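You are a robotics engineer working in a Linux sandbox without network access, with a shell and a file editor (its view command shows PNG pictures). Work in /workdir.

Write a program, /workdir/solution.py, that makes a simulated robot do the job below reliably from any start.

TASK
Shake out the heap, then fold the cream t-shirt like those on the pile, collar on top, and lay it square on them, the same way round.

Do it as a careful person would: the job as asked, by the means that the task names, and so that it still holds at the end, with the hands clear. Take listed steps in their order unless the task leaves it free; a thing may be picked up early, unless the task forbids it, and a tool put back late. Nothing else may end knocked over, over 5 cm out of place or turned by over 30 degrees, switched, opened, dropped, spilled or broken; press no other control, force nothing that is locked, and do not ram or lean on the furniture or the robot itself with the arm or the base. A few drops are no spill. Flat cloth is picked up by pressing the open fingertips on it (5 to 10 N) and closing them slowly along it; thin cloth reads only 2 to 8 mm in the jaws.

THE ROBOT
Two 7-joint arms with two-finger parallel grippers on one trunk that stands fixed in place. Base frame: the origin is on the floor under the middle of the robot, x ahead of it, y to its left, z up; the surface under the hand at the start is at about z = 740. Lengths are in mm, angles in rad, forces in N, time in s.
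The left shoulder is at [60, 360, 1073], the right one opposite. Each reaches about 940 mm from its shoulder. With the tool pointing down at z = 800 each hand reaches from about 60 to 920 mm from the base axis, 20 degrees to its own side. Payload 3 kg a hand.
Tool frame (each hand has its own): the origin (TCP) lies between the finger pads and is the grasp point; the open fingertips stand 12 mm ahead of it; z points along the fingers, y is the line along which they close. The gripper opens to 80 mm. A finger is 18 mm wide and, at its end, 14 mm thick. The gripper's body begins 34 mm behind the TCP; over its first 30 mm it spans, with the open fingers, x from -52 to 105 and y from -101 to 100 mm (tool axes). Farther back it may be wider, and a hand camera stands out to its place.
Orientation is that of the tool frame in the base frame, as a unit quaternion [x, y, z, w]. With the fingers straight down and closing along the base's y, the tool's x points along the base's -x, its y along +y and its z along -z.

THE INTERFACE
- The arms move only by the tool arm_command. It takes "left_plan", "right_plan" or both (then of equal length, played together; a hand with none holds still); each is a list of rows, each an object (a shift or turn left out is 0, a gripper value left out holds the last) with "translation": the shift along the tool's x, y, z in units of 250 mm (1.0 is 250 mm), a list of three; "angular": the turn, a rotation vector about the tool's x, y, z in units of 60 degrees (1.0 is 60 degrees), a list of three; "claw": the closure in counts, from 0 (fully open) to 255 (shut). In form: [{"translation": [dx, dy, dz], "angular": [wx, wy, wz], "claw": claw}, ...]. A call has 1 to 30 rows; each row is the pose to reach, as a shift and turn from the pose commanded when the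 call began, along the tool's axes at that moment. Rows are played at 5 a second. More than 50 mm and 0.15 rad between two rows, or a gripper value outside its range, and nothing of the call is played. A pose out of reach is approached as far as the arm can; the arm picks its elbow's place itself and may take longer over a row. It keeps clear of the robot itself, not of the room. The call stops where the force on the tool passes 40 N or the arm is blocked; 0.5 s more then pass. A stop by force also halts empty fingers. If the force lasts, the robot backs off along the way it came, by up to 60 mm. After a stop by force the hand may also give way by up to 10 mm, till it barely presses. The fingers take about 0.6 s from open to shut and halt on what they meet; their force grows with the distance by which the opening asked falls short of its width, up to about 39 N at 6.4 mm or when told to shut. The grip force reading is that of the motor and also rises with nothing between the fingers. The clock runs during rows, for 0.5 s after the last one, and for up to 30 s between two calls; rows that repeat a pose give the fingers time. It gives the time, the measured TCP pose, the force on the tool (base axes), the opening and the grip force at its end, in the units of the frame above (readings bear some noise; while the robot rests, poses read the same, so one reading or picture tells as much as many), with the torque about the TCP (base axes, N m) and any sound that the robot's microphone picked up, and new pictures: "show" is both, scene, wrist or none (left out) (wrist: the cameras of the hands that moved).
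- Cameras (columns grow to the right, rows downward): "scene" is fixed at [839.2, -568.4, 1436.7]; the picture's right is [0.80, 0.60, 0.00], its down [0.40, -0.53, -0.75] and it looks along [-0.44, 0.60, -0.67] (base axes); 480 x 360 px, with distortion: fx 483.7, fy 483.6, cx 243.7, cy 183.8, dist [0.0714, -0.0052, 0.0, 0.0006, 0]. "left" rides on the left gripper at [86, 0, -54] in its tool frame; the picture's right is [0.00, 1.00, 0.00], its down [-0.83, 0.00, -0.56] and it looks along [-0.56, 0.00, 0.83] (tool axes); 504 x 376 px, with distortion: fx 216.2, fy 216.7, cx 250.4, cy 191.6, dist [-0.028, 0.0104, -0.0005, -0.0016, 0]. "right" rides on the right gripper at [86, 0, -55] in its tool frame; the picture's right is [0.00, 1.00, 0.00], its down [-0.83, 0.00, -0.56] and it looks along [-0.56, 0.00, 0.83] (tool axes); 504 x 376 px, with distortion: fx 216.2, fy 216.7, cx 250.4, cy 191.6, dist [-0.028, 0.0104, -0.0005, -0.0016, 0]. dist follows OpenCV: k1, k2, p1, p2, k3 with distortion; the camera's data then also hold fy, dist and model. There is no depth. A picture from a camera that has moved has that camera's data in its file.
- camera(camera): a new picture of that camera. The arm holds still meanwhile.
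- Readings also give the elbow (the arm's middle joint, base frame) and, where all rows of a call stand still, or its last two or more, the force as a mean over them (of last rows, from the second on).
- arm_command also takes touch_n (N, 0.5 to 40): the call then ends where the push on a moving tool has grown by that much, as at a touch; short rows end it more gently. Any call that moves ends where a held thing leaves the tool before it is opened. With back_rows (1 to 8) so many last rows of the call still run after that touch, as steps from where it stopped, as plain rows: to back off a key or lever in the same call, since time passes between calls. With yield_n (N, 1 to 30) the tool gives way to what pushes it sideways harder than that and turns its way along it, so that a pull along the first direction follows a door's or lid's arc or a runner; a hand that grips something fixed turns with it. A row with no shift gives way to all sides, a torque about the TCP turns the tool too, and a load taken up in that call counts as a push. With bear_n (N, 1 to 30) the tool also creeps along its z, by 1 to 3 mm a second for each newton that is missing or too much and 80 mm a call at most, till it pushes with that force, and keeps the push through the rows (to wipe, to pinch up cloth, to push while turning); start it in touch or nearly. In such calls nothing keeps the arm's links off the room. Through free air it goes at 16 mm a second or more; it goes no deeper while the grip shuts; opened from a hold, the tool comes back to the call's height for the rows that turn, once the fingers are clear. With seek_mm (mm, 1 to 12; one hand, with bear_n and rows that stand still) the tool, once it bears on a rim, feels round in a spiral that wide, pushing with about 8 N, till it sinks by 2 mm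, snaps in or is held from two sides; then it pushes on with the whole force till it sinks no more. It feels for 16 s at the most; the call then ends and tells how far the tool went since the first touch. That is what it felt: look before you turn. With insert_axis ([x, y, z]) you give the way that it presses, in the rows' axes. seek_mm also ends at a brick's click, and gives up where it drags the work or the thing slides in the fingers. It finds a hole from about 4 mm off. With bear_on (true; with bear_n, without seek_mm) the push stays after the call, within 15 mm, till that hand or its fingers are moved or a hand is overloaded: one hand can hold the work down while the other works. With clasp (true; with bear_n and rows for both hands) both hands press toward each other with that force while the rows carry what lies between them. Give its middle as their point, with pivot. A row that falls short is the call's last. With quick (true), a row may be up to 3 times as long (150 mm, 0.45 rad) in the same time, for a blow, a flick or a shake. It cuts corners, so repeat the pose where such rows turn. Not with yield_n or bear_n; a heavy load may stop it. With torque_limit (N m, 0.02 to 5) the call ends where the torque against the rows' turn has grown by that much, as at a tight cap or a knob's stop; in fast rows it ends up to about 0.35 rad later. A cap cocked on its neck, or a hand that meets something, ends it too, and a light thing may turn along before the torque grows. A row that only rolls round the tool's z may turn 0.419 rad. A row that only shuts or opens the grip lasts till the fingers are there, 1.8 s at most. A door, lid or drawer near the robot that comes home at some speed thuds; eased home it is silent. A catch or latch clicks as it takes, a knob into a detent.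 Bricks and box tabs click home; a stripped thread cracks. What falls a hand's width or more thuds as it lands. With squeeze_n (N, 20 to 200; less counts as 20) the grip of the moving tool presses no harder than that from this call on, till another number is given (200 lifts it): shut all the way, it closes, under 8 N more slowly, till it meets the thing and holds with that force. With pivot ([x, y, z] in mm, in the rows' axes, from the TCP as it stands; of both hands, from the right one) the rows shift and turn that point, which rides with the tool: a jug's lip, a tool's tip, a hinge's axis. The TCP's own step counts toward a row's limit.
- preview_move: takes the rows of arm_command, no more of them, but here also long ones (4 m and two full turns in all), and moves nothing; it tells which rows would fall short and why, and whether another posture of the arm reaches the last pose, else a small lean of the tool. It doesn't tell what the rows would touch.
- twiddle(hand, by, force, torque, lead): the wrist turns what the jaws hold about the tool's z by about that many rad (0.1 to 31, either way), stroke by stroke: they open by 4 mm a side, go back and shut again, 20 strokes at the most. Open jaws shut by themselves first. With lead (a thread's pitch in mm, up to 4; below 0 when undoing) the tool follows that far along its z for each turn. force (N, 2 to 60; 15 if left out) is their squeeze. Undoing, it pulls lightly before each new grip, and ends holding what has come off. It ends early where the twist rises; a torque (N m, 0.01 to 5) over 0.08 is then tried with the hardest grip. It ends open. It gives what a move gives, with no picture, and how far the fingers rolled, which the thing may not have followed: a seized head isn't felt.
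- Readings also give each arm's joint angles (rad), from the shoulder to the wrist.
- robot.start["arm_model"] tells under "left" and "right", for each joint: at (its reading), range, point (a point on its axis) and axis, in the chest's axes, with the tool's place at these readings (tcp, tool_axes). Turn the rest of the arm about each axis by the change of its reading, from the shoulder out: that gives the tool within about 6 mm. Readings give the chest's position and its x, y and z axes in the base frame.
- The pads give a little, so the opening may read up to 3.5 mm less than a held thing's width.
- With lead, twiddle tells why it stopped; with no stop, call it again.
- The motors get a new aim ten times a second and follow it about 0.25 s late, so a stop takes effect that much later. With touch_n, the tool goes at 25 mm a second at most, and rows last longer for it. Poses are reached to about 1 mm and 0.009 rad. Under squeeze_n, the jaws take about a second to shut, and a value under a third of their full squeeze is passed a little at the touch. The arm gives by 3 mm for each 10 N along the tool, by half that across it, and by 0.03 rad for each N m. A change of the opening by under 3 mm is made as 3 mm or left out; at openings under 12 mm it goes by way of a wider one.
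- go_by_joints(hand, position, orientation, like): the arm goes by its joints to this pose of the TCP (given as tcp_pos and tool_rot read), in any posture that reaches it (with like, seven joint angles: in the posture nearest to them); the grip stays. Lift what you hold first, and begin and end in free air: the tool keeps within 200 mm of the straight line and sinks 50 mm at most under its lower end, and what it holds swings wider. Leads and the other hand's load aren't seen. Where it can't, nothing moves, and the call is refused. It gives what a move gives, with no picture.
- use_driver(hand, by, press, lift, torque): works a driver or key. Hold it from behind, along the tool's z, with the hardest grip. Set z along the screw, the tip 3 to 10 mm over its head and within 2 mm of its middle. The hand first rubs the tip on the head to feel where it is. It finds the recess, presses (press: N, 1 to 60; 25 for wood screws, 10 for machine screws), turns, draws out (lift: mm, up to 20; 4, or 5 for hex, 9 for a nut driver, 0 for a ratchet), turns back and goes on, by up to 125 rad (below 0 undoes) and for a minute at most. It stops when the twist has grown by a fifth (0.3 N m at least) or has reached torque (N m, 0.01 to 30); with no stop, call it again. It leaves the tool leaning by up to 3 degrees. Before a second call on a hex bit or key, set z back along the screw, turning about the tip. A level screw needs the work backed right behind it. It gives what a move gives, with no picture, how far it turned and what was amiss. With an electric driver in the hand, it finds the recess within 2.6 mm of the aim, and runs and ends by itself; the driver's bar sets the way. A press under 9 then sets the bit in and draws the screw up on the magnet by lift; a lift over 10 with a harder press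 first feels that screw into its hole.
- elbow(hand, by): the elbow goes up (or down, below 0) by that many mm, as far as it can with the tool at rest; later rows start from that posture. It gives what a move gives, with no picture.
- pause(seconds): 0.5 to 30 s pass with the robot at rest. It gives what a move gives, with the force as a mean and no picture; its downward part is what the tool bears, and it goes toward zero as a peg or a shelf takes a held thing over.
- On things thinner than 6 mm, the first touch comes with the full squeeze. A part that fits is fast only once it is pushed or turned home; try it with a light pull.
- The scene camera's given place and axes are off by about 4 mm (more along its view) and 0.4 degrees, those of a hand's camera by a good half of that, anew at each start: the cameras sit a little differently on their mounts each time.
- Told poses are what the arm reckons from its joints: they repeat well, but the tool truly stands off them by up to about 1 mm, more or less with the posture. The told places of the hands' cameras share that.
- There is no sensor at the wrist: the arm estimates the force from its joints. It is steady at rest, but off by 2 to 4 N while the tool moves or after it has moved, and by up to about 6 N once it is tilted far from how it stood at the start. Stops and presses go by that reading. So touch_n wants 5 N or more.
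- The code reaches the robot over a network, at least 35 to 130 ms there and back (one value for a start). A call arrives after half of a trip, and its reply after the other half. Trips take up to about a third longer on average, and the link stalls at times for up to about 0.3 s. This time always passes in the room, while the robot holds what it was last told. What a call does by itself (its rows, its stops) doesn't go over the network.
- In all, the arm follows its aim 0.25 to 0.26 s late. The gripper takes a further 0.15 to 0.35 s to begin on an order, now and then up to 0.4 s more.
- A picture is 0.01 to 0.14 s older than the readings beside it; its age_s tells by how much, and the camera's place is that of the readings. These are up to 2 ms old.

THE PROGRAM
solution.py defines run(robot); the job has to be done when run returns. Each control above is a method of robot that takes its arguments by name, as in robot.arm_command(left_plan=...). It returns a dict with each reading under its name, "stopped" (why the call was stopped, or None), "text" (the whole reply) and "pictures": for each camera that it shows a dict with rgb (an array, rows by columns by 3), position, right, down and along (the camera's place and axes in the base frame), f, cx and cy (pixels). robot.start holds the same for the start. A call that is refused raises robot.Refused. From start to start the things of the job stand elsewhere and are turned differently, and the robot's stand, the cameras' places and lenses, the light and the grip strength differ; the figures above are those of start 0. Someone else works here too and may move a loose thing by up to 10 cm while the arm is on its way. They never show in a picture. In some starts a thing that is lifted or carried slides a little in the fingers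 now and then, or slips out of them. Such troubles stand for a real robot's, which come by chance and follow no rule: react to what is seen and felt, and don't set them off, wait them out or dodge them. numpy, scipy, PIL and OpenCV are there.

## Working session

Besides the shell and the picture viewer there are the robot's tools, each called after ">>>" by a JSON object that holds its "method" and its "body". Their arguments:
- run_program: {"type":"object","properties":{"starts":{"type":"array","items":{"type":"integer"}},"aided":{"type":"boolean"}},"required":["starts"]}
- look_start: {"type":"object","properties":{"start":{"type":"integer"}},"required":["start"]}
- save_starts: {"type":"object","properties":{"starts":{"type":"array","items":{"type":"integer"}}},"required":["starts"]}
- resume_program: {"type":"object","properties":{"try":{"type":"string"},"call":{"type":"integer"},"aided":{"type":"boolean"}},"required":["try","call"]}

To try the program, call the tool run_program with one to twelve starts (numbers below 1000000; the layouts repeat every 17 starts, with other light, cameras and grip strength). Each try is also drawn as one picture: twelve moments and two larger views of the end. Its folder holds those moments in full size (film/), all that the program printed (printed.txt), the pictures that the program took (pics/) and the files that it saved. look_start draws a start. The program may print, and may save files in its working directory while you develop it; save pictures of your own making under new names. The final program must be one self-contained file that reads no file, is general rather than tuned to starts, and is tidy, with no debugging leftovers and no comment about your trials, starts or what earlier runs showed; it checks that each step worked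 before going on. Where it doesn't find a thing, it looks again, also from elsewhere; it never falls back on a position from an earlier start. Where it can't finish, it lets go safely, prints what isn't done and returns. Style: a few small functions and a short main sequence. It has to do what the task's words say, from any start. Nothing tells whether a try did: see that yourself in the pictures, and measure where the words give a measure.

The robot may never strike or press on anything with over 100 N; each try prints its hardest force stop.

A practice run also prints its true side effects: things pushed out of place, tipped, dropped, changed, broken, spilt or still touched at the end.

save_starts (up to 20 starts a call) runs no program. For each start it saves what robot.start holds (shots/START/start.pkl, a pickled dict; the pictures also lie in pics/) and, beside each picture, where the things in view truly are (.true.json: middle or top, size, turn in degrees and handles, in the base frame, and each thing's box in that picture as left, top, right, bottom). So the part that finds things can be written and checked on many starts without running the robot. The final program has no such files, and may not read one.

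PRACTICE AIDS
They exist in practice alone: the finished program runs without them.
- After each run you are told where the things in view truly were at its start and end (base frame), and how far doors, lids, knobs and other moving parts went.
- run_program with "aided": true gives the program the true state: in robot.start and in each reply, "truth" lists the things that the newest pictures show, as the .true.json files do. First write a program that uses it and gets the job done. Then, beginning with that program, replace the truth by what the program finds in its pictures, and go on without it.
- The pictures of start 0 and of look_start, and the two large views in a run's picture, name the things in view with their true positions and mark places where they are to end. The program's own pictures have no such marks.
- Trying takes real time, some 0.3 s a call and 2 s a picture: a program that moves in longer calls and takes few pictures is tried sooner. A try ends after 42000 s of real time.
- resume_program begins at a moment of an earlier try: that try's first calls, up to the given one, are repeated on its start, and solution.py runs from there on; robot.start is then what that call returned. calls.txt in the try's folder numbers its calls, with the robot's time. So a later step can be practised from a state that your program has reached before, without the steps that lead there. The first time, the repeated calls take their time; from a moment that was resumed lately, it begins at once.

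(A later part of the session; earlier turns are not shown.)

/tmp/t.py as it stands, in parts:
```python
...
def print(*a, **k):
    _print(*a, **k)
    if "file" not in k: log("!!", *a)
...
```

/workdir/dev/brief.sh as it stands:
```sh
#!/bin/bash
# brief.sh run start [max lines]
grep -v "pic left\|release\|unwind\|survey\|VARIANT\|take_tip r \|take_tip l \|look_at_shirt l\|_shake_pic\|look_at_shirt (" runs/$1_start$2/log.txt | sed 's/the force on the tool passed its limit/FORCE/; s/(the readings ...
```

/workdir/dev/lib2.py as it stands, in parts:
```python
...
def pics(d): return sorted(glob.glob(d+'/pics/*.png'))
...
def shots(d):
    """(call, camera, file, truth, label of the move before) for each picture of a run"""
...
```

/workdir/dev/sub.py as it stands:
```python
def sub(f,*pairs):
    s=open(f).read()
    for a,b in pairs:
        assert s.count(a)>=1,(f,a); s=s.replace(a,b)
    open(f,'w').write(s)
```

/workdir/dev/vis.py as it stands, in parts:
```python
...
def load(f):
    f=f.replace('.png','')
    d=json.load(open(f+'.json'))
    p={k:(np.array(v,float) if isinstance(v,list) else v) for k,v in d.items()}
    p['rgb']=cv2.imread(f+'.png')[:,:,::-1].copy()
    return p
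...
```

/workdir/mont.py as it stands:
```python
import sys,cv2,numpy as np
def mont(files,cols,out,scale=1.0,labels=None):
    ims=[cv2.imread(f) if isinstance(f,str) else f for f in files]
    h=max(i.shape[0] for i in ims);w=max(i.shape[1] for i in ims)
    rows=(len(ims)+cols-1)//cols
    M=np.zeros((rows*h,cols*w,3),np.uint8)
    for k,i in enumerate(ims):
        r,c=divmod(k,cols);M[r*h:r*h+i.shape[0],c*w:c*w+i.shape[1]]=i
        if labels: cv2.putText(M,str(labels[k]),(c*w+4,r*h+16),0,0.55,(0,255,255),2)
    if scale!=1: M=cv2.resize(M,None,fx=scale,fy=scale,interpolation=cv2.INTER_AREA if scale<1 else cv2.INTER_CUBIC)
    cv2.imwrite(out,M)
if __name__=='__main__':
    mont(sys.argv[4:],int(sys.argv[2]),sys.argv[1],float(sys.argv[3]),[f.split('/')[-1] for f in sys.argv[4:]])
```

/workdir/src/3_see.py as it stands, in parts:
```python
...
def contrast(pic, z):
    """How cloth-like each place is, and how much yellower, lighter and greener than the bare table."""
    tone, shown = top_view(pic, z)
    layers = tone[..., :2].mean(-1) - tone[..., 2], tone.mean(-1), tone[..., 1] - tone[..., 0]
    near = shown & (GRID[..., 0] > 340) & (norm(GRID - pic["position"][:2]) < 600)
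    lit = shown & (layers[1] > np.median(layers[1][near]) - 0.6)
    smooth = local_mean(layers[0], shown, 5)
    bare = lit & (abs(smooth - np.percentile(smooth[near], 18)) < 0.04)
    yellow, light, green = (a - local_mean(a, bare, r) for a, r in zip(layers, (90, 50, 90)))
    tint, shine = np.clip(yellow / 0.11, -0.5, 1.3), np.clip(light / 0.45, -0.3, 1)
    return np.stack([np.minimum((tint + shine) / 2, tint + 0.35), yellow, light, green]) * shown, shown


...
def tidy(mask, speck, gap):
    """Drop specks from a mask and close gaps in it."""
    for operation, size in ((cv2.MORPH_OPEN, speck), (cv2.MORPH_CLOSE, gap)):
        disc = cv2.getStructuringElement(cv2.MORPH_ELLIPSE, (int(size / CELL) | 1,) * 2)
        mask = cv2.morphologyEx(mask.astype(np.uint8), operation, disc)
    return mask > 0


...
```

View /tmp/a.png

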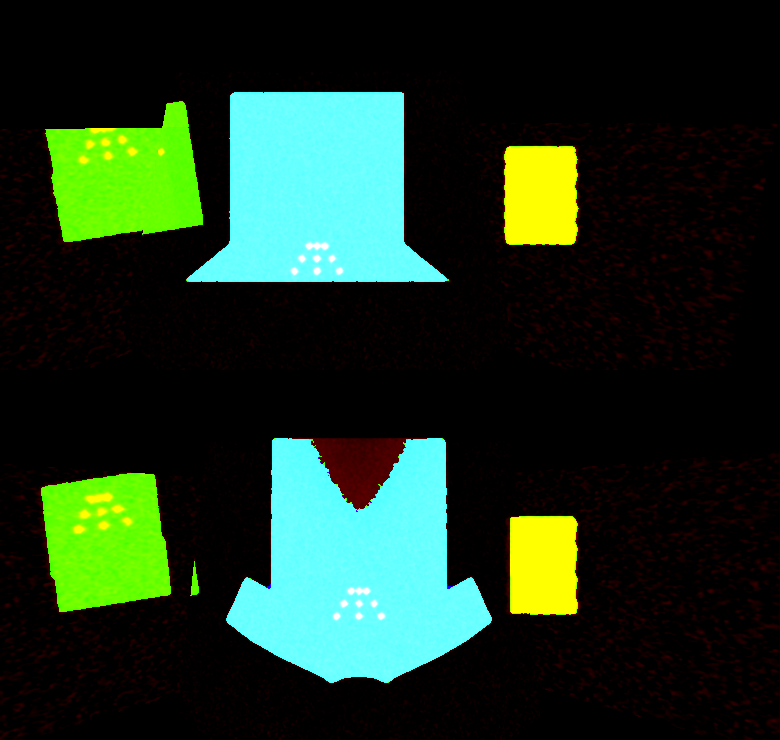

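```bash
cd /workdir; cat dev/cache.py dev/feat.py dev/looksheet.py; python3 dev/feat.py 025 > /tmp/f_old.txt 2>&1; tail -5 /tmp/f_old.txt
```

```text
import sys,pickle
exec(open('/workdir/dev/lib2.py').read())
from multiprocessing import Pool
def one(d):
    out=[]; n=int(d.split('start')[1]); k=n%17
    t=Table(GP[k][0]-189,GP[k][1]-35,PILE[k],vec(0,0))
    for a,b in looks(d)[1:]:
        if b['truth'] is None or any('pile' in h for h in a['hist'][-1:]): continue
        try:
            A,B=load(a['file']),load(b['file']); V=View([A,B]); c=np.r_[560,(A['position'][1]+B['position'][1])/2]
            m=patch_near(V.cloth&t.free(),c)
        except Setback: continue
        out.append(dict(d=d,n=n,call=a['call'],hist=a['hist'],truth=b['truth'],mask=m,leaves=V.leaves&m,foot=V.footprint,im=both(a,b)[0],light=V.light.astype(np.float16),files=(a['file'],b['file'])))
    return out
if __name__=='__main__':
    for run in sys.argv[1:]:
        with Pool(2) as p: R=sum(p.map(one,sorted(glob.glob(f'runs/{run}_start*'))),[])
        pickle.dump(R,open(f'/tmp/looks_{run}.pkl','wb')); print(run,len(R))
import pickle,sys
exec(open('/workdir/dev/lib2.py').read())
from multiprocessing import Pool
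R=sum((pickle.load(open(f'/tmp/looks_{r}.pkl','rb')) for r in sys.argv[1:]),[])
def one(i):
    r=R[i]; T=r['truth']; m=r['mask']; hp,he=find_hem(m); fp,fe=find_flat(m,hp); cp,ce=find_collar(m)
    c=place(pair(173,SHIRT_LENGTH),hp); d=min(norm(c-T[:2,:2]).max(),norm(c[::-1]-T[:2,:2]).max())
    L=GRID[r['leaves']]; lu,lv=local(np.median(L,0),hp) if len(L)>12 else (np.nan,np.nan)
    return (he,f"{r['n']} c{r['call']:3d} {(r['hist'][-2] if len(r['hist'])>1 else '')[:14]:14s} area {m.sum()*4//1000:3d} hem {he:4.1f} (off {d:3.0f}) flat {fe:4.1f} collar {ce:4.1f} (off {norm(place([0,15],cp)[0]-T[4,:2]):3.0f}) leaves {len(L):3d} at {lu:4.0f},{lv:4.0f}")
with Pool(2) as p: out=p.map(one,range(len(R)))
for he,s in sorted(out):
    if he<9 or 'collar  ' in s and float(s.split('collar')[1].split()[0])<5.6: print(s)
import sys
exec(open('/workdir/dev/lib2.py').read())
run=sys.argv[1]; cols=int(sys.argv[2]); ims=[];labs=[]
for n in sys.argv[3:]:
    d=f'runs/{run}_start{n}'; L=looks(d)[1:]
    for a,b in L[:cols]:
        im,A,B=both(a,b); mark(im,b['truth']); c=(A['position'][1]+B['position'][1])/2
        y0=max(c-380,-798); ims.append(cv2.resize(crop(im,200,920,y0,y0+760,1),(304,288))); labs.append(f"{n} c{a['call']} "+(a['hist'][-2].split('/')[0] if len(a['hist'])>1 else ''))
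    while len(ims)%cols: ims.append(np.zeros((288,304,3),np.uint8)); labs.append('')
mont(ims,cols,'/tmp/a.png',1,labs)
205 c 49 fold_sides/rel area 105 hem 10.0 (off 151) flat  4.6 collar  5.3 (off 300) leaves 168 at   58, 171
211 c 63 look_at_pile   area 102 hem 10.2 (off 133) flat  4.2 collar  5.1 (off 293) leaves 119 at  -75, 207
211 c 29 lay_stretched/ area  99 hem 10.3 (off 172) flat 10.3 collar  2.2 (off   7) leaves   0 at  nan, nan
214 c 78 lay_stretched/ area  82 hem 10.4 (off 210) flat 24.0 collar  5.4 (off  87) leaves  24 at  -13, 289
220 c 55 look_at_pile   area  97 hem 10.6 (off 191) flat  5.0 collar  4.8 (off 297) leaves 178 at  -65, 177
```

```bash
cd /workdir; cp /tmp/looks_025.pkl /tmp/looks_025old.pkl; python3 - <<'EOF'
exec(open('/workdir/dev/sub.py').read())
sub('src/3_see.py',('bare = lit & (abs(smooth - np.percentile(smooth[near], 18)) < 0.04)','bare = tidy(lit & (abs(smooth - np.percentile(smooth[near], 18)) < 0.04), 10, 0)'))
EOF
python3 dev/cache.py 025; python3 - <<'EOF'
import pickle,numpy as np
A=pickle.load(open('/tmp/looks_025old.pkl','rb')); B=pickle.load(open('/tmp/looks_025.pkl','rb'))
print(len(A),len(B))
d=sorted([((a['mask']^b['mask']).sum()*4,(b['mask'].sum()-a['mask'].sum())*4,a['n'],a['call']) for a,b in zip(A,B)])[::-1]
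print(d[:12]); print(np.median([x[0] for x in d]))
EOF
bash dev/all.sh dev/x1.py | grep -v "^The shirt" | head -5
```

```text
025 66
66 66
[(np.int64(176), np.int64(-176), 204, 40), (np.int64(148), np.int64(-148), 211, 63), (np.int64(72), np.int64(-72), 212, 48), (np.int64(68), np.int64(-68), 216, 67), (np.int64(60), np.int64(-60), 217, 51), (np.int64(56), np.int64(-56), 216, 75), (np.int64(52), np.int64(-52), 217, 39), (np.int64(48), np.int64(-48), 220, 55), (np.int64(48), np.int64(-48), 216, 58), (np.int64(48), np.int64(-48), 212, 55), (np.int64(48), np.int64(-48), 207, 67), (np.int64(44), np.int64(-44), 218, 51)]
12.0
start 0: 167s 85 calls
start 1: 162s 85 calls
  start 1 call 38 t=75 pictures: left joint1 margin 0.00 at [324.  81. 874.] q=[ 2.86  0.21 -1.91  2.83  0.5   0.31 -0.77]
start 2: 136s 73 calls
start 3: 183s 96 calls
```

```bash
cd /workdir; cat src/[0-9]_*.py dev/wrap.py dev/x1.py > solution.py; cp -r src dev/src_v3
```

```text
(no output)
```

>>> {"method": "run_program", "body": {"starts": [221,222,223,224,225,226,227,228,229,231,233,237], "aided": true}}

```text
start 221: the program ran to its end; ended at 210 s after 88 calls; force stops 0; side effects: none; picture: runs/026_start221/film.png
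truly, at the start (base frame, mm): cream t-shirt middle [598.0, -161.0, 773.0], its own corners (two of the hem, then the upper outer ends) [[569.0, -204.0, 775.0], [561.0, -180.0, 741.0], [608.0, -122.0, 741.0], [614.0, -280.0, 751.0]], the middle of its top edge [661.0, -173.0, 742.0], 17% lying open; folded cream t-shirt middle [543.0, -515.0, 771.0], turned -81.0 degrees; folded cream t-shirt middle [555.0, -504.0, 750.0], turned -84.0 degrees; small green olive panel middle [524.0, 257.0, 800.0], turned -90.0 degrees; brass finial nut middle [434.0, 260.0, 754.0], turned 90.0 degrees; small blue lily panel middle [594.0, 285.0, 800.0], turned -90.0 degrees; brass finial nut middle [434.0, 325.0, 754.0], turned 90.0 degrees
truly, at the end (base frame, mm): cream t-shirt middle [521.0, -507.0, 795.0], its own corners (two of the hem, then the upper outer ends) [[612.0, -425.0, 786.0], [637.0, -548.0, 790.0], [568.0, -496.0, 792.0], [589.0, -508.0, 800.0]], the middle of its top edge [645.0, -489.0, 783.0], 30% lying open; folded cream t-shirt middle [535.0, -508.0, 771.0], turned -76.0 degrees; small green olive panel middle [524.0, 257.0, 800.0], turned -90.0 degrees; folded cream t-shirt middle [537.0, -469.0, 750.0], turned -75.0 degrees; small blue lily panel middle [594.0, 285.0, 800.0], turned -90.0 degrees; brass finial nut middle [434.0, 325.0, 754.0], turned 90.0 degrees; brass finial nut middle [434.0, 260.0, 754.0], turned 90.0 degrees; small red jug panel middle [664.0, 313.0, 800.0], turned -90.0 degrees; gilt cornice middle [469.0, 540.0, 748.0], turned -90.0 degrees
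The shirt lies folded on the pile.

start 222: the program ran to its end; ended at 194 s after 82 calls; force stops 0; side effects: none; picture: runs/026_start222/film.png
truly, at the start (base frame, mm): cream t-shirt middle [592.0, -62.0, 773.0], its own corners (two of the hem, then the upper outer ends) [[581.0, -112.0, 775.0], [565.0, -93.0, 741.0], [587.0, -22.0, 741.0], [651.0, -167.0, 751.0]], the middle of its top edge [654.0, -49.0, 742.0], 18% lying open; folded cream t-shirt middle [477.0, -438.0, 771.0], turned -108.0 degrees; folded cream t-shirt middle [487.0, -437.0, 750.0], turned -111.0 degrees; small blue lily panel middle [494.0, 385.0, 800.0], turned -90.0 degrees; small green olive panel middle [424.0, 357.0, 800.0], turned -90.0 degrees; small red jug panel middle [564.0, 413.0, 800.0], turned -90.0 degrees
truly, at the end (base frame, mm): cream t-shirt middle [465.0, -428.0, 793.0], its own corners (two of the hem, then the upper outer ends) [[583.0, -404.0, 795.0], [558.0, -512.0, 795.0], [512.0, -452.0, 787.0], [526.0, -454.0, 793.0]], the middle of its top edge [575.0, -474.0, 788.0], 30% lying open; folded cream t-shirt middle [476.0, -435.0, 771.0], turned -107.0 degrees; small green olive panel middle [424.0, 357.0, 800.0], turned -90.0 degrees; folded cream t-shirt middle [489.0, -425.0, 750.0], turned -106.0 degrees; small blue lily panel middle [494.0, 385.0, 800.0], turned -90.0 degrees; small red jug panel middle [564.0, 413.0, 800.0], turned -90.0 degrees; brass finial nut middle [334.0, 360.0, 754.0], turned 90.0 degrees; brass finial nut middle [334.0, 425.0, 754.0], turned 90.0 degrees
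The shirt lies folded on the pile.

start 223: the program ran to its end; ended at 216 s after 93 calls; force stops 0; side effects: none; picture: runs/026_start223/film.png
truly, at the start (base frame, mm): cream t-shirt middle [604.0, 213.0, 773.0], its own corners (two of the hem, then the upper outer ends) [[599.0, 162.0, 775.0], [580.0, 179.0, 741.0], [594.0, 252.0, 741.0], [675.0, 116.0, 751.0]], the middle of its top edge [664.0, 233.0, 742.0], 17% lying open; folded cream t-shirt middle [531.0, -206.0, 771.0], turned -100.0 degrees; folded cream t-shirt middle [540.0, -210.0, 750.0], turned -102.0 degrees; small green olive panel middle [474.0, 657.0, 800.0], turned -90.0 degrees; small blue lily panel middle [544.0, 685.0, 800.0], turned -90.0 degrees; brass finial nut middle [384.0, 660.0, 754.0], turned 90.0 degrees; small red jug panel middle [614.0, 713.0, 800.0], turned -90.0 degrees
truly, at the end (base frame, mm): cream t-shirt middle [623.0, 150.0, 745.0], its own corners (two of the hem, then the upper outer ends) [[398.0, -14.0, 742.0], [424.0, 328.0, 745.0], [761.0, 415.0, 750.0], [652.0, -78.0, 741.0]], the middle of its top edge [608.0, 184.0, 746.0], 67% lying open; folded cream t-shirt middle [531.0, -206.0, 771.0], turned -100.0 degrees; folded cream t-shirt middle [540.0, -210.0, 750.0], turned -102.0 degrees; small green olive panel middle [474.0, 657.0, 800.0], turned -90.0 degrees; small blue lily panel middle [544.0, 685.0, 800.0], turned -90.0 degrees; small red jug panel middle [614.0, 713.0, 800.0], turned -90.0 degrees
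time limit of the harness

start 224: the program ran to its end; ended at 216 s after 99 calls; force stops 0; side effects: smock pile was pushed out of place; picture: runs/026_start224/film.png
truly, at the start (base frame, mm): cream t-shirt middle [589.0, -283.0, 773.0], its own corners (two of the hem, then the upper outer ends) [[555.0, -322.0, 775.0], [550.0, -297.0, 741.0], [604.0, -245.0, 741.0], [590.0, -403.0, 751.0]], the middle of its top edge [649.0, -301.0, 742.0], 17% lying open; folded cream t-shirt middle [481.0, -605.0, 771.0], turned -97.0 degrees; folded cream t-shirt middle [491.0, -608.0, 750.0], turned -99.0 degrees; small green olive panel middle [474.0, 207.0, 800.0], turned -90.0 degrees; small blue lily panel middle [544.0, 235.0, 800.0], turned -90.0 degrees; small red jug panel middle [614.0, 263.0, 800.0], turned -90.0 degrees; brass finial nut middle [384.0, 210.0, 754.0], turned 90.0 degrees
truly, at the end (base frame, mm): cream t-shirt middle [649.0, -178.0, 748.0], its own corners (two of the hem, then the upper outer ends) [[469.0, -3.0, 742.0], [420.0, -74.0, 742.0], [743.0, -214.0, 741.0], [740.0, -284.0, 747.0]], the middle of its top edge [827.0, -309.0, 742.0], 56% lying open; folded cream t-shirt middle [457.0, -438.0, 771.0], turned -66.0 degrees; folded cream t-shirt middle [467.0, -438.0, 750.0], turned -68.0 degrees; small green olive panel middle [474.0, 207.0, 800.0], turned -90.0 degrees; small blue lily panel middle [544.0, 235.0, 800.0], turned -90.0 degrees; small red jug panel middle [614.0, 263.0, 800.0], turned -90.0 degrees; brass finial nut middle [384.0, 275.0, 754.0], turned 90.0 degrees; brass finial nut middle [384.0, 210.0, 754.0], turned 90.0 degrees; green marble plinth middle [519.0, 490.0, 823.0],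 turned -90.0 degrees; gilt cornice middle [419.0, 490.0, 748.0], turned -90.0 degrees
time limit of the harness

start 225: the program ran to its end; ended at 215 s after 96 calls; force stops 0; side effects: none; picture: runs/026_start225/film.png
truly, at the start (base frame, mm): cream t-shirt middle [568.0, 241.0, 773.0], its own corners (two of the hem, then the upper outer ends) [[548.0, 193.0, 775.0], [535.0, 215.0, 741.0], [569.0, 281.0, 741.0], [608.0, 127.0, 751.0]], the middle of its top edge [631.0, 243.0, 742.0], 17% lying open; folded cream t-shirt middle [580.0, -184.0, 771.0], turned -93.0 degrees; folded cream t-shirt middle [589.0, -184.0, 750.0], turned -95.0 degrees; small green olive panel middle [424.0, 657.0, 800.0], turned -90.0 degrees; small blue lily panel middle [494.0, 685.0, 800.0], turned -90.0 degrees; small red jug panel middle [564.0, 713.0, 800.0], turned -90.0 degrees; brass finial nut middle [334.0, 660.0, 754.0], turned 90.0 degrees
truly, at the end (base frame, mm): cream t-shirt middle [543.0, 79.0, 763.0], its own corners (two of the hem, then the upper outer ends) [[459.0, 243.0, 742.0], [611.0, 158.0, 742.0], [573.0, 109.0, 762.0], [544.0, 126.0, 772.0]], the middle of its top edge [557.0, 124.0, 766.0], 23% lying open; folded cream t-shirt middle [580.0, -184.0, 771.0], turned -93.0 degrees; folded cream t-shirt middle [589.0, -184.0, 750.0], turned -95.0 degrees
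Setback: a hand does not hold the shirt
time limit of the harness

start 226: the program ran to its end; ended at 217 s after 92 calls; force stops 1, the hardest at 43 N; side effects: smock pile was pushed out of place; picture: runs/026_start226/film.png
truly, at the start (base frame, mm): cream t-shirt middle [598.0, -161.0, 773.0], its own corners (two of the hem, then the upper outer ends) [[583.0, -211.0, 775.0], [569.0, -191.0, 741.0], [595.0, -121.0, 741.0], [650.0, -269.0, 751.0]], the middle of its top edge [660.0, -152.0, 742.0], 18% lying open; small green olive panel middle [474.0, 307.0, 800.0], turned -90.0 degrees; small blue lily panel middle [544.0, 335.0, 800.0], turned -90.0 degrees; brass finial nut middle [384.0, 310.0, 754.0], turned 90.0 degrees; folded cream t-shirt middle [647.0, -552.0, 771.0], turned -120.0 degrees; small red jug panel middle [614.0, 363.0, 800.0], turned -90.0 degrees; folded cream t-shirt middle [657.0, -549.0, 750.0], turned -123.0 degrees; brass finial nut middle [384.0, 375.0, 754.0], turned 90.0 degrees
truly, at the end (base frame, mm): cream t-shirt middle [629.0, -538.0, 787.0], its own corners (two of the hem, then the upper outer ends) [[751.0, -549.0, 781.0], [686.0, -637.0, 777.0], [669.0, -588.0, 780.0], [672.0, -571.0, 785.0]], the middle of its top edge [746.0, -588.0, 771.0], 30% lying open; folded cream t-shirt middle [672.0, -363.0, 750.0], turned -81.0 degrees; folded cream t-shirt middle [646.0, -547.0, 763.0], turned -121.0 degrees; small green olive panel middle [474.0, 307.0, 800.0], turned -90.0 degrees; small blue lily panel middle [544.0, 335.0, 800.0], turned -90.0 degrees; small red jug panel middle [614.0, 363.0, 800.0], turned -90.0 degrees; brass finial nut middle [384.0, 310.0, 754.0], turned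 90.0 degrees
Setback: a move ended early: stopped in row 6 (right hand): the force on the tool passed its limit at 43 N (the readings are from after the stop); the commanded pose is now the measured one
time limit of the harness

start 227: the program ran to its end; ended at 188 s after 84 calls; force stops 0; side effects: none; picture: runs/026_start227/film.png
truly, at the start (base frame, mm): cream t-shirt middle [572.0, 191.0, 773.0], its own corners (two of the hem, then the upper outer ends) [[547.0, 146.0, 775.0], [537.0, 169.0, 741.0], [578.0, 231.0, 741.0], [600.0, 74.0, 751.0]], the middle of its top edge [635.0, 186.0, 742.0], 17% lying open; folded cream t-shirt middle [548.0, -174.0, 771.0], turned -98.0 degrees; folded cream t-shirt middle [557.0, -179.0, 750.0], turned -100.0 degrees; small green olive panel middle [474.0, 657.0, 800.0], turned -90.0 degrees; brass finial nut middle [384.0, 660.0, 754.0], turned 90.0 degrees; small blue lily panel middle [544.0, 685.0, 800.0], turned -90.0 degrees
truly, at the end (base frame, mm): cream t-shirt middle [539.0, -172.0, 794.0], its own corners (two of the hem, then the upper outer ends) [[650.0, -133.0, 788.0], [628.0, -295.0, 793.0], [603.0, -191.0, 789.0], [602.0, -173.0, 789.0]], the middle of its top edge [656.0, -183.0, 784.0], 31% lying open; folded cream t-shirt middle [548.0, -174.0, 771.0], turned -98.0 degrees; folded cream t-shirt middle [557.0, -179.0, 750.0], turned -100.0 degrees
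The shirt lies folded on the pile.

start 228: the program ran to its end; ended at 190 s after 85 calls; force stops 0; side effects: none; picture: runs/026_start228/film.png
truly, at the start (base frame, mm): cream t-shirt middle [585.0, 279.0, 773.0], its own corners (two of the hem, then the upper outer ends) [[545.0, 246.0, 775.0], [544.0, 271.0, 741.0], [605.0, 314.0, 741.0], [567.0, 160.0, 751.0]], the middle of its top edge [642.0, 252.0, 742.0], 18% lying open; folded cream t-shirt middle [482.0, -125.0, 771.0], turned -111.0 degrees; folded cream t-shirt middle [492.0, -123.0, 750.0], turned -114.0 degrees; small green olive panel middle [424.0, 707.0, 800.0], turned -90.0 degrees; brass finial nut middle [334.0, 710.0, 754.0], turned 90.0 degrees; small blue lily panel middle [494.0, 735.0, 800.0], turned -90.0 degrees; brass finial nut middle [334.0, 775.0, 754.0], turned 90.0 degrees; small red jug panel middle [564.0, 763.0, 800.0], turned -90.0 degrees
truly, at the end (base frame, mm): cream t-shirt middle [467.0, -125.0, 793.0], its own corners (two of the hem, then the upper outer ends) [[598.0, -106.0, 789.0], [531.0, -262.0, 786.0], [513.0, -140.0, 794.0], [522.0, -145.0, 789.0]], the middle of its top edge [572.0, -166.0, 788.0], 30% lying open; folded cream t-shirt middle [482.0, -125.0, 771.0], turned -111.0 degrees; folded cream t-shirt middle [492.0, -123.0, 750.0], turned -114.0 degrees
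The shirt lies folded on the pile.

start 229: the program ran to its end; ended at 216 s after 100 calls; force stops 1, the hardest at 55 N; side effects: smock is still touched; picture: runs/026_start229/film.png
truly, at the start (base frame, mm): cream t-shirt middle [591.0, -298.0, 773.0], its own corners (two of the hem, then the upper outer ends) [[575.0, -347.0, 775.0], [561.0, -327.0, 741.0], [589.0, -257.0, 741.0], [640.0, -407.0, 751.0]], the middle of its top edge [654.0, -291.0, 742.0], 17% lying open; small green olive panel middle [524.0, 157.0, 800.0], turned -90.0 degrees; small blue lily panel middle [594.0, 185.0, 800.0], turned -90.0 degrees; brass finial nut middle [434.0, 160.0, 754.0], turned 90.0 degrees; folded cream t-shirt middle [623.0, -598.0, 771.0], turned -58.0 degrees; small red jug panel middle [664.0, 213.0, 800.0], turned -90.0 degrees; brass finial nut middle [434.0, 225.0, 754.0], turned 90.0 degrees; folded cream t-shirt middle [628.0, -589.0, 750.0], turned -61.0 degrees
truly, at the end (base frame, mm): cream t-shirt middle [655.0, -281.0, 750.0], its own corners (two of the hem, then the upper outer ends) [[754.0, 3.0, 761.0], [501.0, -196.0, 762.0], [686.0, -485.0, 785.0], [452.0, -223.0, 745.0]], the middle of its top edge [626.0, -447.0, 769.0], 52% lying open; folded cream t-shirt middle [628.0, -589.0, 750.0], turned -61.0 degrees; folded cream t-shirt middle [622.0, -598.0, 771.0], turned -58.0 degrees; small green olive panel middle [524.0, 157.0, 800.0], turned -90.0 degrees; brass finial nut middle [434.0, 160.0, 754.0], turned 90.0 degrees; brass finial nut middle [434.0, 225.0, 754.0], turned 90.0 degrees
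Setback: a move ended early: stopped in row 15 (right hand): the force on the tool passed its limit at 55 N (the readings are from after the stop); the commanded pose is now the measured one
Setback: a hand does not hold the shirt
time limit of the harness

start 231: the program ran to its end; ended at 218 s after 89 calls; force stops 2, the hardest at 169 N; side effects: smock is still touched; picture: runs/026_start231/film.png
truly, at the start (base frame, mm): cream t-shirt middle [544.0, 329.0, 773.0], its own corners (two of the hem, then the upper outer ends) [[525.0, 281.0, 775.0], [512.0, 302.0, 741.0], [544.0, 370.0, 741.0], [586.0, 217.0, 751.0]], the middle of its top edge [607.0, 333.0, 742.0], 18% lying open; small green olive panel middle [424.0, 707.0, 800.0], turned -90.0 degrees; small blue lily panel middle [494.0, 735.0, 800.0], turned -90.0 degrees; brass finial nut middle [334.0, 710.0, 754.0], turned 90.0 degrees; folded cream t-shirt middle [598.0, -57.0, 771.0], turned -69.0 degrees; small red jug panel middle [564.0, 763.0, 800.0], turned -90.0 degrees; brass finial nut middle [334.0, 775.0, 754.0], turned 90.0 degrees; folded cream t-shirt middle [606.0, -46.0, 750.0], turned -71.0 degrees
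truly, at the end (base frame, mm): cream t-shirt middle [583.0, 332.0, 824.0], its own corners (two of the hem, then the upper outer ends) [[518.0, 429.0, 1054.0], [517.0, 415.0, 770.0], [558.0, 234.0, 741.0], [515.0, 375.0, 745.0]], the middle of its top edge [622.0, 202.0, 758.0], 17% lying open; folded cream t-shirt middle [606.0, -46.0, 750.0], turned -71.0 degrees; folded cream t-shirt middle [598.0, -57.0, 771.0], turned -69.0 degrees
Setback: a move ended early: stopped in row 17 (left hand): the force on the tool passed its limit at 80 N (the readings are from after the stop); the commanded pose is now the measured one
Setback: a move ended early: stopped in row 18 (left hand): the force on the tool passed its limit at 169 N (the readings are from after the stop); the commanded pose is now the measured one
time limit of the harness

start 233: the program ran to its end; ended at 210 s after 93 calls; force stops 2, the hardest at 50 N; side effects: smock pile was pushed out of place; picture: runs/026_start233/film.png
truly, at the start (base frame, mm): cream t-shirt middle [595.0, -133.0, 773.0], its own corners (two of the hem, then the upper outer ends) [[564.0, -174.0, 775.0], [557.0, -150.0, 741.0], [606.0, -93.0, 741.0], [607.0, -252.0, 751.0]], the middle of its top edge [657.0, -145.0, 742.0], 18% lying open; small blue lily panel middle [494.0, 385.0, 800.0], turned -90.0 degrees; small green olive panel middle [424.0, 357.0, 800.0], turned -90.0 degrees; small red jug panel middle [564.0, 413.0, 800.0], turned -90.0 degrees; folded cream t-shirt middle [491.0, -556.0, 771.0], turned -112.0 degrees; folded cream t-shirt middle [501.0, -552.0, 750.0], turned -114.0 degrees; brass finial nut middle [334.0, 360.0, 754.0], turned 90.0 degrees
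truly, at the end (base frame, mm): cream t-shirt middle [482.0, -542.0, 794.0], its own corners (two of the hem, then the upper outer ends) [[592.0, -544.0, 795.0], [543.0, -656.0, 791.0], [527.0, -570.0, 789.0], [539.0, -581.0, 791.0]], the middle of its top edge [591.0, -600.0, 783.0], 31% lying open; folded cream t-shirt middle [492.0, -546.0, 771.0], turned -120.0 degrees; small green olive panel middle [424.0, 357.0, 800.0], turned -90.0 degrees; small blue lily panel middle [494.0, 385.0, 800.0], turned -90.0 degrees; folded cream t-shirt middle [520.0, -459.0, 750.0], turned -95.0 degrees; small red jug panel middle [564.0, 413.0, 800.0], turned -90.0 degrees
Setback: a move ended early: stopped in row 6 (right hand): the force on the tool passed its limit at 50 N (the readings are from after the stop); the commanded pose is now the measured one
Setback: a move ended early: stopped in row 6 (right hand): the force on the tool passed its limit at 46 N (the readings are from after the stop); the commanded pose is now the measured one
Setback: the pile is not back in its place
The shirt lies folded on the pile.

start 237: the program ran to its end; ended at 215 s after 104 calls; force stops 0; side effects: smock is still touched; picture: runs/026_start237/film.png
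truly, at the start (base frame, mm): cream t-shirt middle [524.0, -61.0, 773.0], its own corners (two of the hem, then the upper outer ends) [[492.0, -102.0, 775.0], [486.0, -77.0, 741.0], [537.0, -23.0, 741.0], [531.0, -181.0, 751.0]], the middle of its top edge [586.0, -77.0, 742.0], 18% lying open; folded cream t-shirt middle [498.0, -436.0, 771.0], turned -104.0 degrees; folded cream t-shirt middle [508.0, -438.0, 750.0], turned -107.0 degrees; small red jug panel middle [564.0, 413.0, 800.0], turned -90.0 degrees; small blue lily panel middle [494.0, 385.0, 800.0], turned -90.0 degrees; small green olive panel middle [424.0, 357.0, 800.0], turned -90.0 degrees
truly, at the end (base frame, mm): cream t-shirt middle [510.0, -31.0, 745.0], its own corners (two of the hem, then the upper outer ends) [[353.0, 119.0, 741.0], [424.0, -197.0, 743.0], [673.0, -167.0, 742.0], [559.0, 190.0, 741.0]], the middle of its top edge [713.0, 9.0, 744.0], 79% lying open; folded cream t-shirt middle [508.0, -438.0, 750.0], turned -107.0 degrees; folded cream t-shirt middle [498.0, -436.0, 771.0], turned -104.0 degrees; brass finial nut middle [334.0, 360.0, 754.0], turned 90.0 degrees; small green olive panel middle [424.0, 357.0, 800.0], turned -90.0 degrees; brass finial nut middle [334.0, 425.0, 754.0], turned 90.0 degrees; small blue lily panel middle [494.0, 385.0, 800.0], turned -90.0 degrees; small red jug panel middle [564.0, 413.0, 800.0], turned -90.0 degrees
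Setback: a hand does not hold the shirt
Setback: a hand does not hold the shirt
time limit of the harness
```

```bash
cd /workdir; sed -i 's/look_at_shirt (/look_at_shirt (\\|find_collar\\|plan_stretch/' dev/brief.sh; bash dev/brief.sh 026 231 | cut -c1-175
```

```text
3 pic right [[525,281,775],[512,302,741],[544,370,741],[586,217,751],[607,333,742],831.0]
5 pic right [[525,281,775],[512,302,741],[544,370,741],[586,217,751],[607,333,742],831.0] ([598.0,-57.0,771.0],21.0) ([606.0,-46.0,750.0],19.0)
   * find_box ([594.2,-57.6,20.0],205.9,226.6)
8 pic right [[525,281,775],[512,302,741],[544,370,741],[586,217,751],[607,333,742],831.0]
   * find_hem ([929.7,488.3,10.0],21.4)
   * find_flat ([889.7,448.3,5.9],24.0)
   * find_tip ([597.8,230.6],113.0)
9 [13] open_up r [450,-300,1119] w80.0 g0 f3 
12 [23] take_tips/pinch l [596,234,755] w4.1 g37 f1 
13 [30] open_up/shake_by_tip l [545,231,1400] w4.0 g38 f3 r [451,-300,1120] w80.0 g0 f1 
14 [32] shake_by_tip/shake l [544,231,1400] w4.0 g38 f3 
15 [36] open_up/shake_by_tip l [530,433,1070] w4.0 g38 f1 
16 [39] open_up/shake_by_tip r [564,53,1040] w80.0 g0 f0 
17 pic right [[598,337,753],[639,212,742],[509,259,741],[532,450,1064],[507,387,858],1095.0]
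   * find_tip ([633.0,206.1],122.9)
20 [48] take_tips/pinch r [630,204,757] w5.9 g24 f6 
21 [54] open_up/lay_stretched l [548,529,1170] w4.0 g38 f1 r [476,126,1169] w4.7 g38 f2 
22 [56] open_up/lay_stretched l [558,581,1169] w4.0 g38 f4 r [467,72,1170] w4.7 g38 f4 
23 [58] lay_stretched/shake l [557,581,1169] w4.0 g38 f4 r [467,72,1170] w4.7 g38 f4 
24 [62] open_up/lay_stretched l [830,513,777] w4.0 g38 f1 r [747,42,776] w4.8 g38 f3 
30 pic right [[620,241,742],[735,40,759],[472,204,743],[871,518,750],[629,436,742],792.0]
   * find_hem ([980.3,126.7,-27.3],7.0)
   * find_flat ([940.3,86.7,-33.8],24.0)
   * find_tip ([880.4,495.9],-132.7)
   * find_tip ([487.6,200.3],19.1)
31 [75] take_tips/pinch l [870,496,840] w53.0 g0 f3 r [489,199,840] w52.8 g0 f3 stopped in row 17 (left hand): FORCE at 80 N 
!! Setback: a move ended early: stopped in row 17 (left hand): FORCE at 80 N 
36 pic right [[620,241,742],[735,40,759],[472,204,743],[871,518,750],[629,436,742],792.0]
   * find_hem ([981.9,129.1,-26.9],7.0)
   * find_flat ([941.9,89.1,-33.4],24.0)
   * find_tip ([880.6,496.4],-132.9)
   * find_tip ([489.4,200.9],18.9)
37 [87] take_tips/pinch l [874,496,827] w53.0 g0 f3 r [491,199,839] w52.8 g0 f2 stopped in row 18 (left hand): FORCE at 169 N 
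!! Setback: a move ended early: stopped in row 18 (left hand): FORCE at 169 N 
42 pic right [[620,241,742],[735,40,759],[472,204,743],[871,518,750],[629,436,742],792.0]
   * find_hem ([981.4,127.9,-27.1],6.9)
   * find_flat ([941.4,87.9,-33.6],24.0)
   * find_tip ([489.4,201.1],18.3)
43 [98] open_up r [450,-301,1122] w79.8 g0 f1 
47 [112] open_up/shake_by_tip l [547,228,1383] w4.4 g7 f3 r [450,-300,1120] w79.8 g0 f2 
48 [113] open_up/shake_by_tip l [548,233,1400] w4.4 g7 f3 r [450,-300,1119] w79.8 g0 f1 
49 [115] shake_by_tip/shake l [547,233,1400] w4.4 g7 f4 
50 [119] open_up/shake_by_tip l [531,433,1070] w4.3 g7 f2 
51 [121] open_up/shake_by_tip r [563,52,1038] w79.8 g0 f2 
52 pic right [[569,290,741],[548,315,762],[547,433,1068],[554,180,741],[587,397,809],1081.0]
   * find_tip ([539.9,183.1],119.1)
55 [128] take_tips/pinch r [538,187,755] w4.3 g14 f3 
56 [132] open_up/lay_stretched l [549,528,1171] w4.3 g7 f2 r [476,126,1169] w4.2 g13 f2 
57 [135] open_up/lay_stretched l [557,583,1169] w4.3 g7 f2 r [467,72,1170] w4.2 g13 f1 
58 [137] lay_stretched/shake l [557,583,1169] w4.3 g7 f1 r [468,71,1170] w4.2 g13 f2 
59 [141] open_up/lay_stretched l [829,514,776] w4.3 g7 f3 r [747,43,776] w4.2 g13 f3 
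65 pic right [[433,156,744],[528,466,742],[842,531,743],[748,24,741],[693,294,743],769.0]
   * find_hem ([940.9,239.8,-10.6],2.9)
   * find_flat ([838.8,221.1,-16.0],11.2)
68 [159] spread/pinch l [519,477,756] w4.2 g10 f10 r [455,179,755] w3.1 g38 f8 
   * plan_flat [778.0,302.4,10.0]
69 [164] spread l [595,428,1286] w4.0 g10 f2 r [651,122,1286] w3.0 g38 f4 
70 [167] spread/shake l [595,428,1286] w4.0 g10 f2 r [651,122,1286] w3.0 g38 f2 
71 [173] spread l [289,372,773] w4.0 g10 f1 r [343,69,772] w2.9 g38 f2 
77 pic right [[330,36,743],[289,367,742],[583,441,741],[700,85,741],[718,339,742],770.0]
   * find_hem ([752.4,339.1,15.2],2.5)
   * find_flat ([732.1,340.7,16.0],1.8)
   * find_tip ([331.6,59.4],63.9)
78 [185] open_up r [450,-300,1121] w78.3 g0 f2 
81 [194] take_tips/pinch l [334,64,754] w3.6 g38 f1 
82 [198] open_up/shake_by_tip l [545,230,1401] w3.5 g39 f3 r [450,-301,1120] w78.3 g0 f4 
83 [201] shake_by_tip/shake l [544,231,1402] w3.5 g38 f4 
84 [205] open_up/shake_by_tip l [530,431,1070] w3.5 g38 f3 
85 [208] open_up/shake_by_tip r [564,53,1039] w78.3 g0 f1 
86 pic right [[518,429,1054],[506,423,771],[549,247,741],[522,391,745],[638,193,763],1079.0]
   * find_tip ([634.5,217.0],117.4)
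89 [218] take_tips/pinch r [632,214,758] w4.2 g39 f7 
!! time limit of the harness
```

View /workdir/runs/026_start231/film.png

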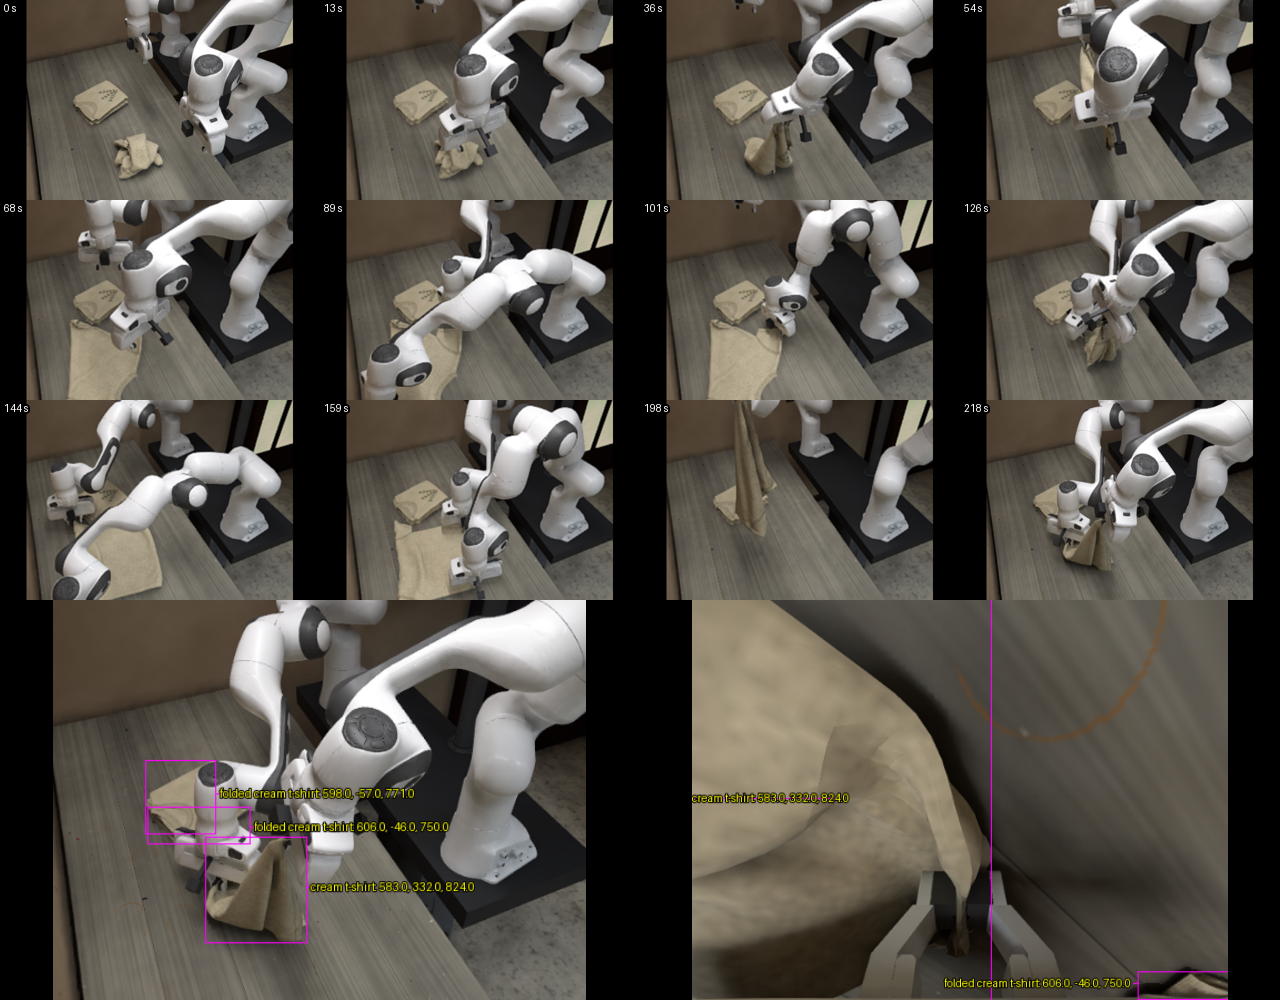

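```bash
cd /workdir; grep -n "^31 \|^37 \|^32 \|^33 " runs/026_start231/log.txt | cut -c1-250; ls runs/026_start231/pics | head -30 | tr '\n' ' '; python3 - <<'EOF'
exec(open('/workdir/dev/lib2.py').read())
d='runs/026_start231'; F=pics(d)
S=shots(d); sel=[F[0],F[1],F[2]]+[s['file'] for s in S if s['call'] in (2,29,30)]
ims=[cv2.resize(cv2.imread(f),(504,376)) for f in sel]; mont(ims,3,'/tmp/a.png',1,[os.path.basename(f) for f in sel])
EOF
```

```text
46:31 [75] take_tips/pinch l [870, 496, 840] w53.0 g0 f3 r [489, 199, 840] w52.8 g0 f3 stopped in row 17 (left hand): the force on the tool passed its limit at 80 N (the readings are from after the stop); the commanded pose is 
48:32 [77] let_go/release l [871, 496, 841] w32.0 g0 f3 r [488, 197, 839] w31.8 g0 f1 
49:33 [78] let_go/release l [870, 497, 912] w32.0 g0 f3 r [488, 197, 910] w31.8 g0 f2 
59:37 [87] take_tips/pinch l [874, 496, 827] w53.0 g0 f3 r [491, 199, 839] w52.8 g0 f2 stopped in row 18 (left hand): the force on the tool passed its limit at 169 N (the readings are from after the stop); the commanded pose is
000_left.json 000_left.png 000_right.json 000_right.png 000_scene.json 000_scene.png 002_left.json 002_left.png 003_right.json 003_right.png 006_right.json 006_right.png 008_left.json 008_left.png 009_right.json 009_right.png 022_right.json 022_right.png 038_left.json 038_left.png 039_right.json 039_right.png 046_left.json 046_left.png 047_right.json 047_right.png 054_left.json 054_left.png 055_right.json 055_right.png 
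```

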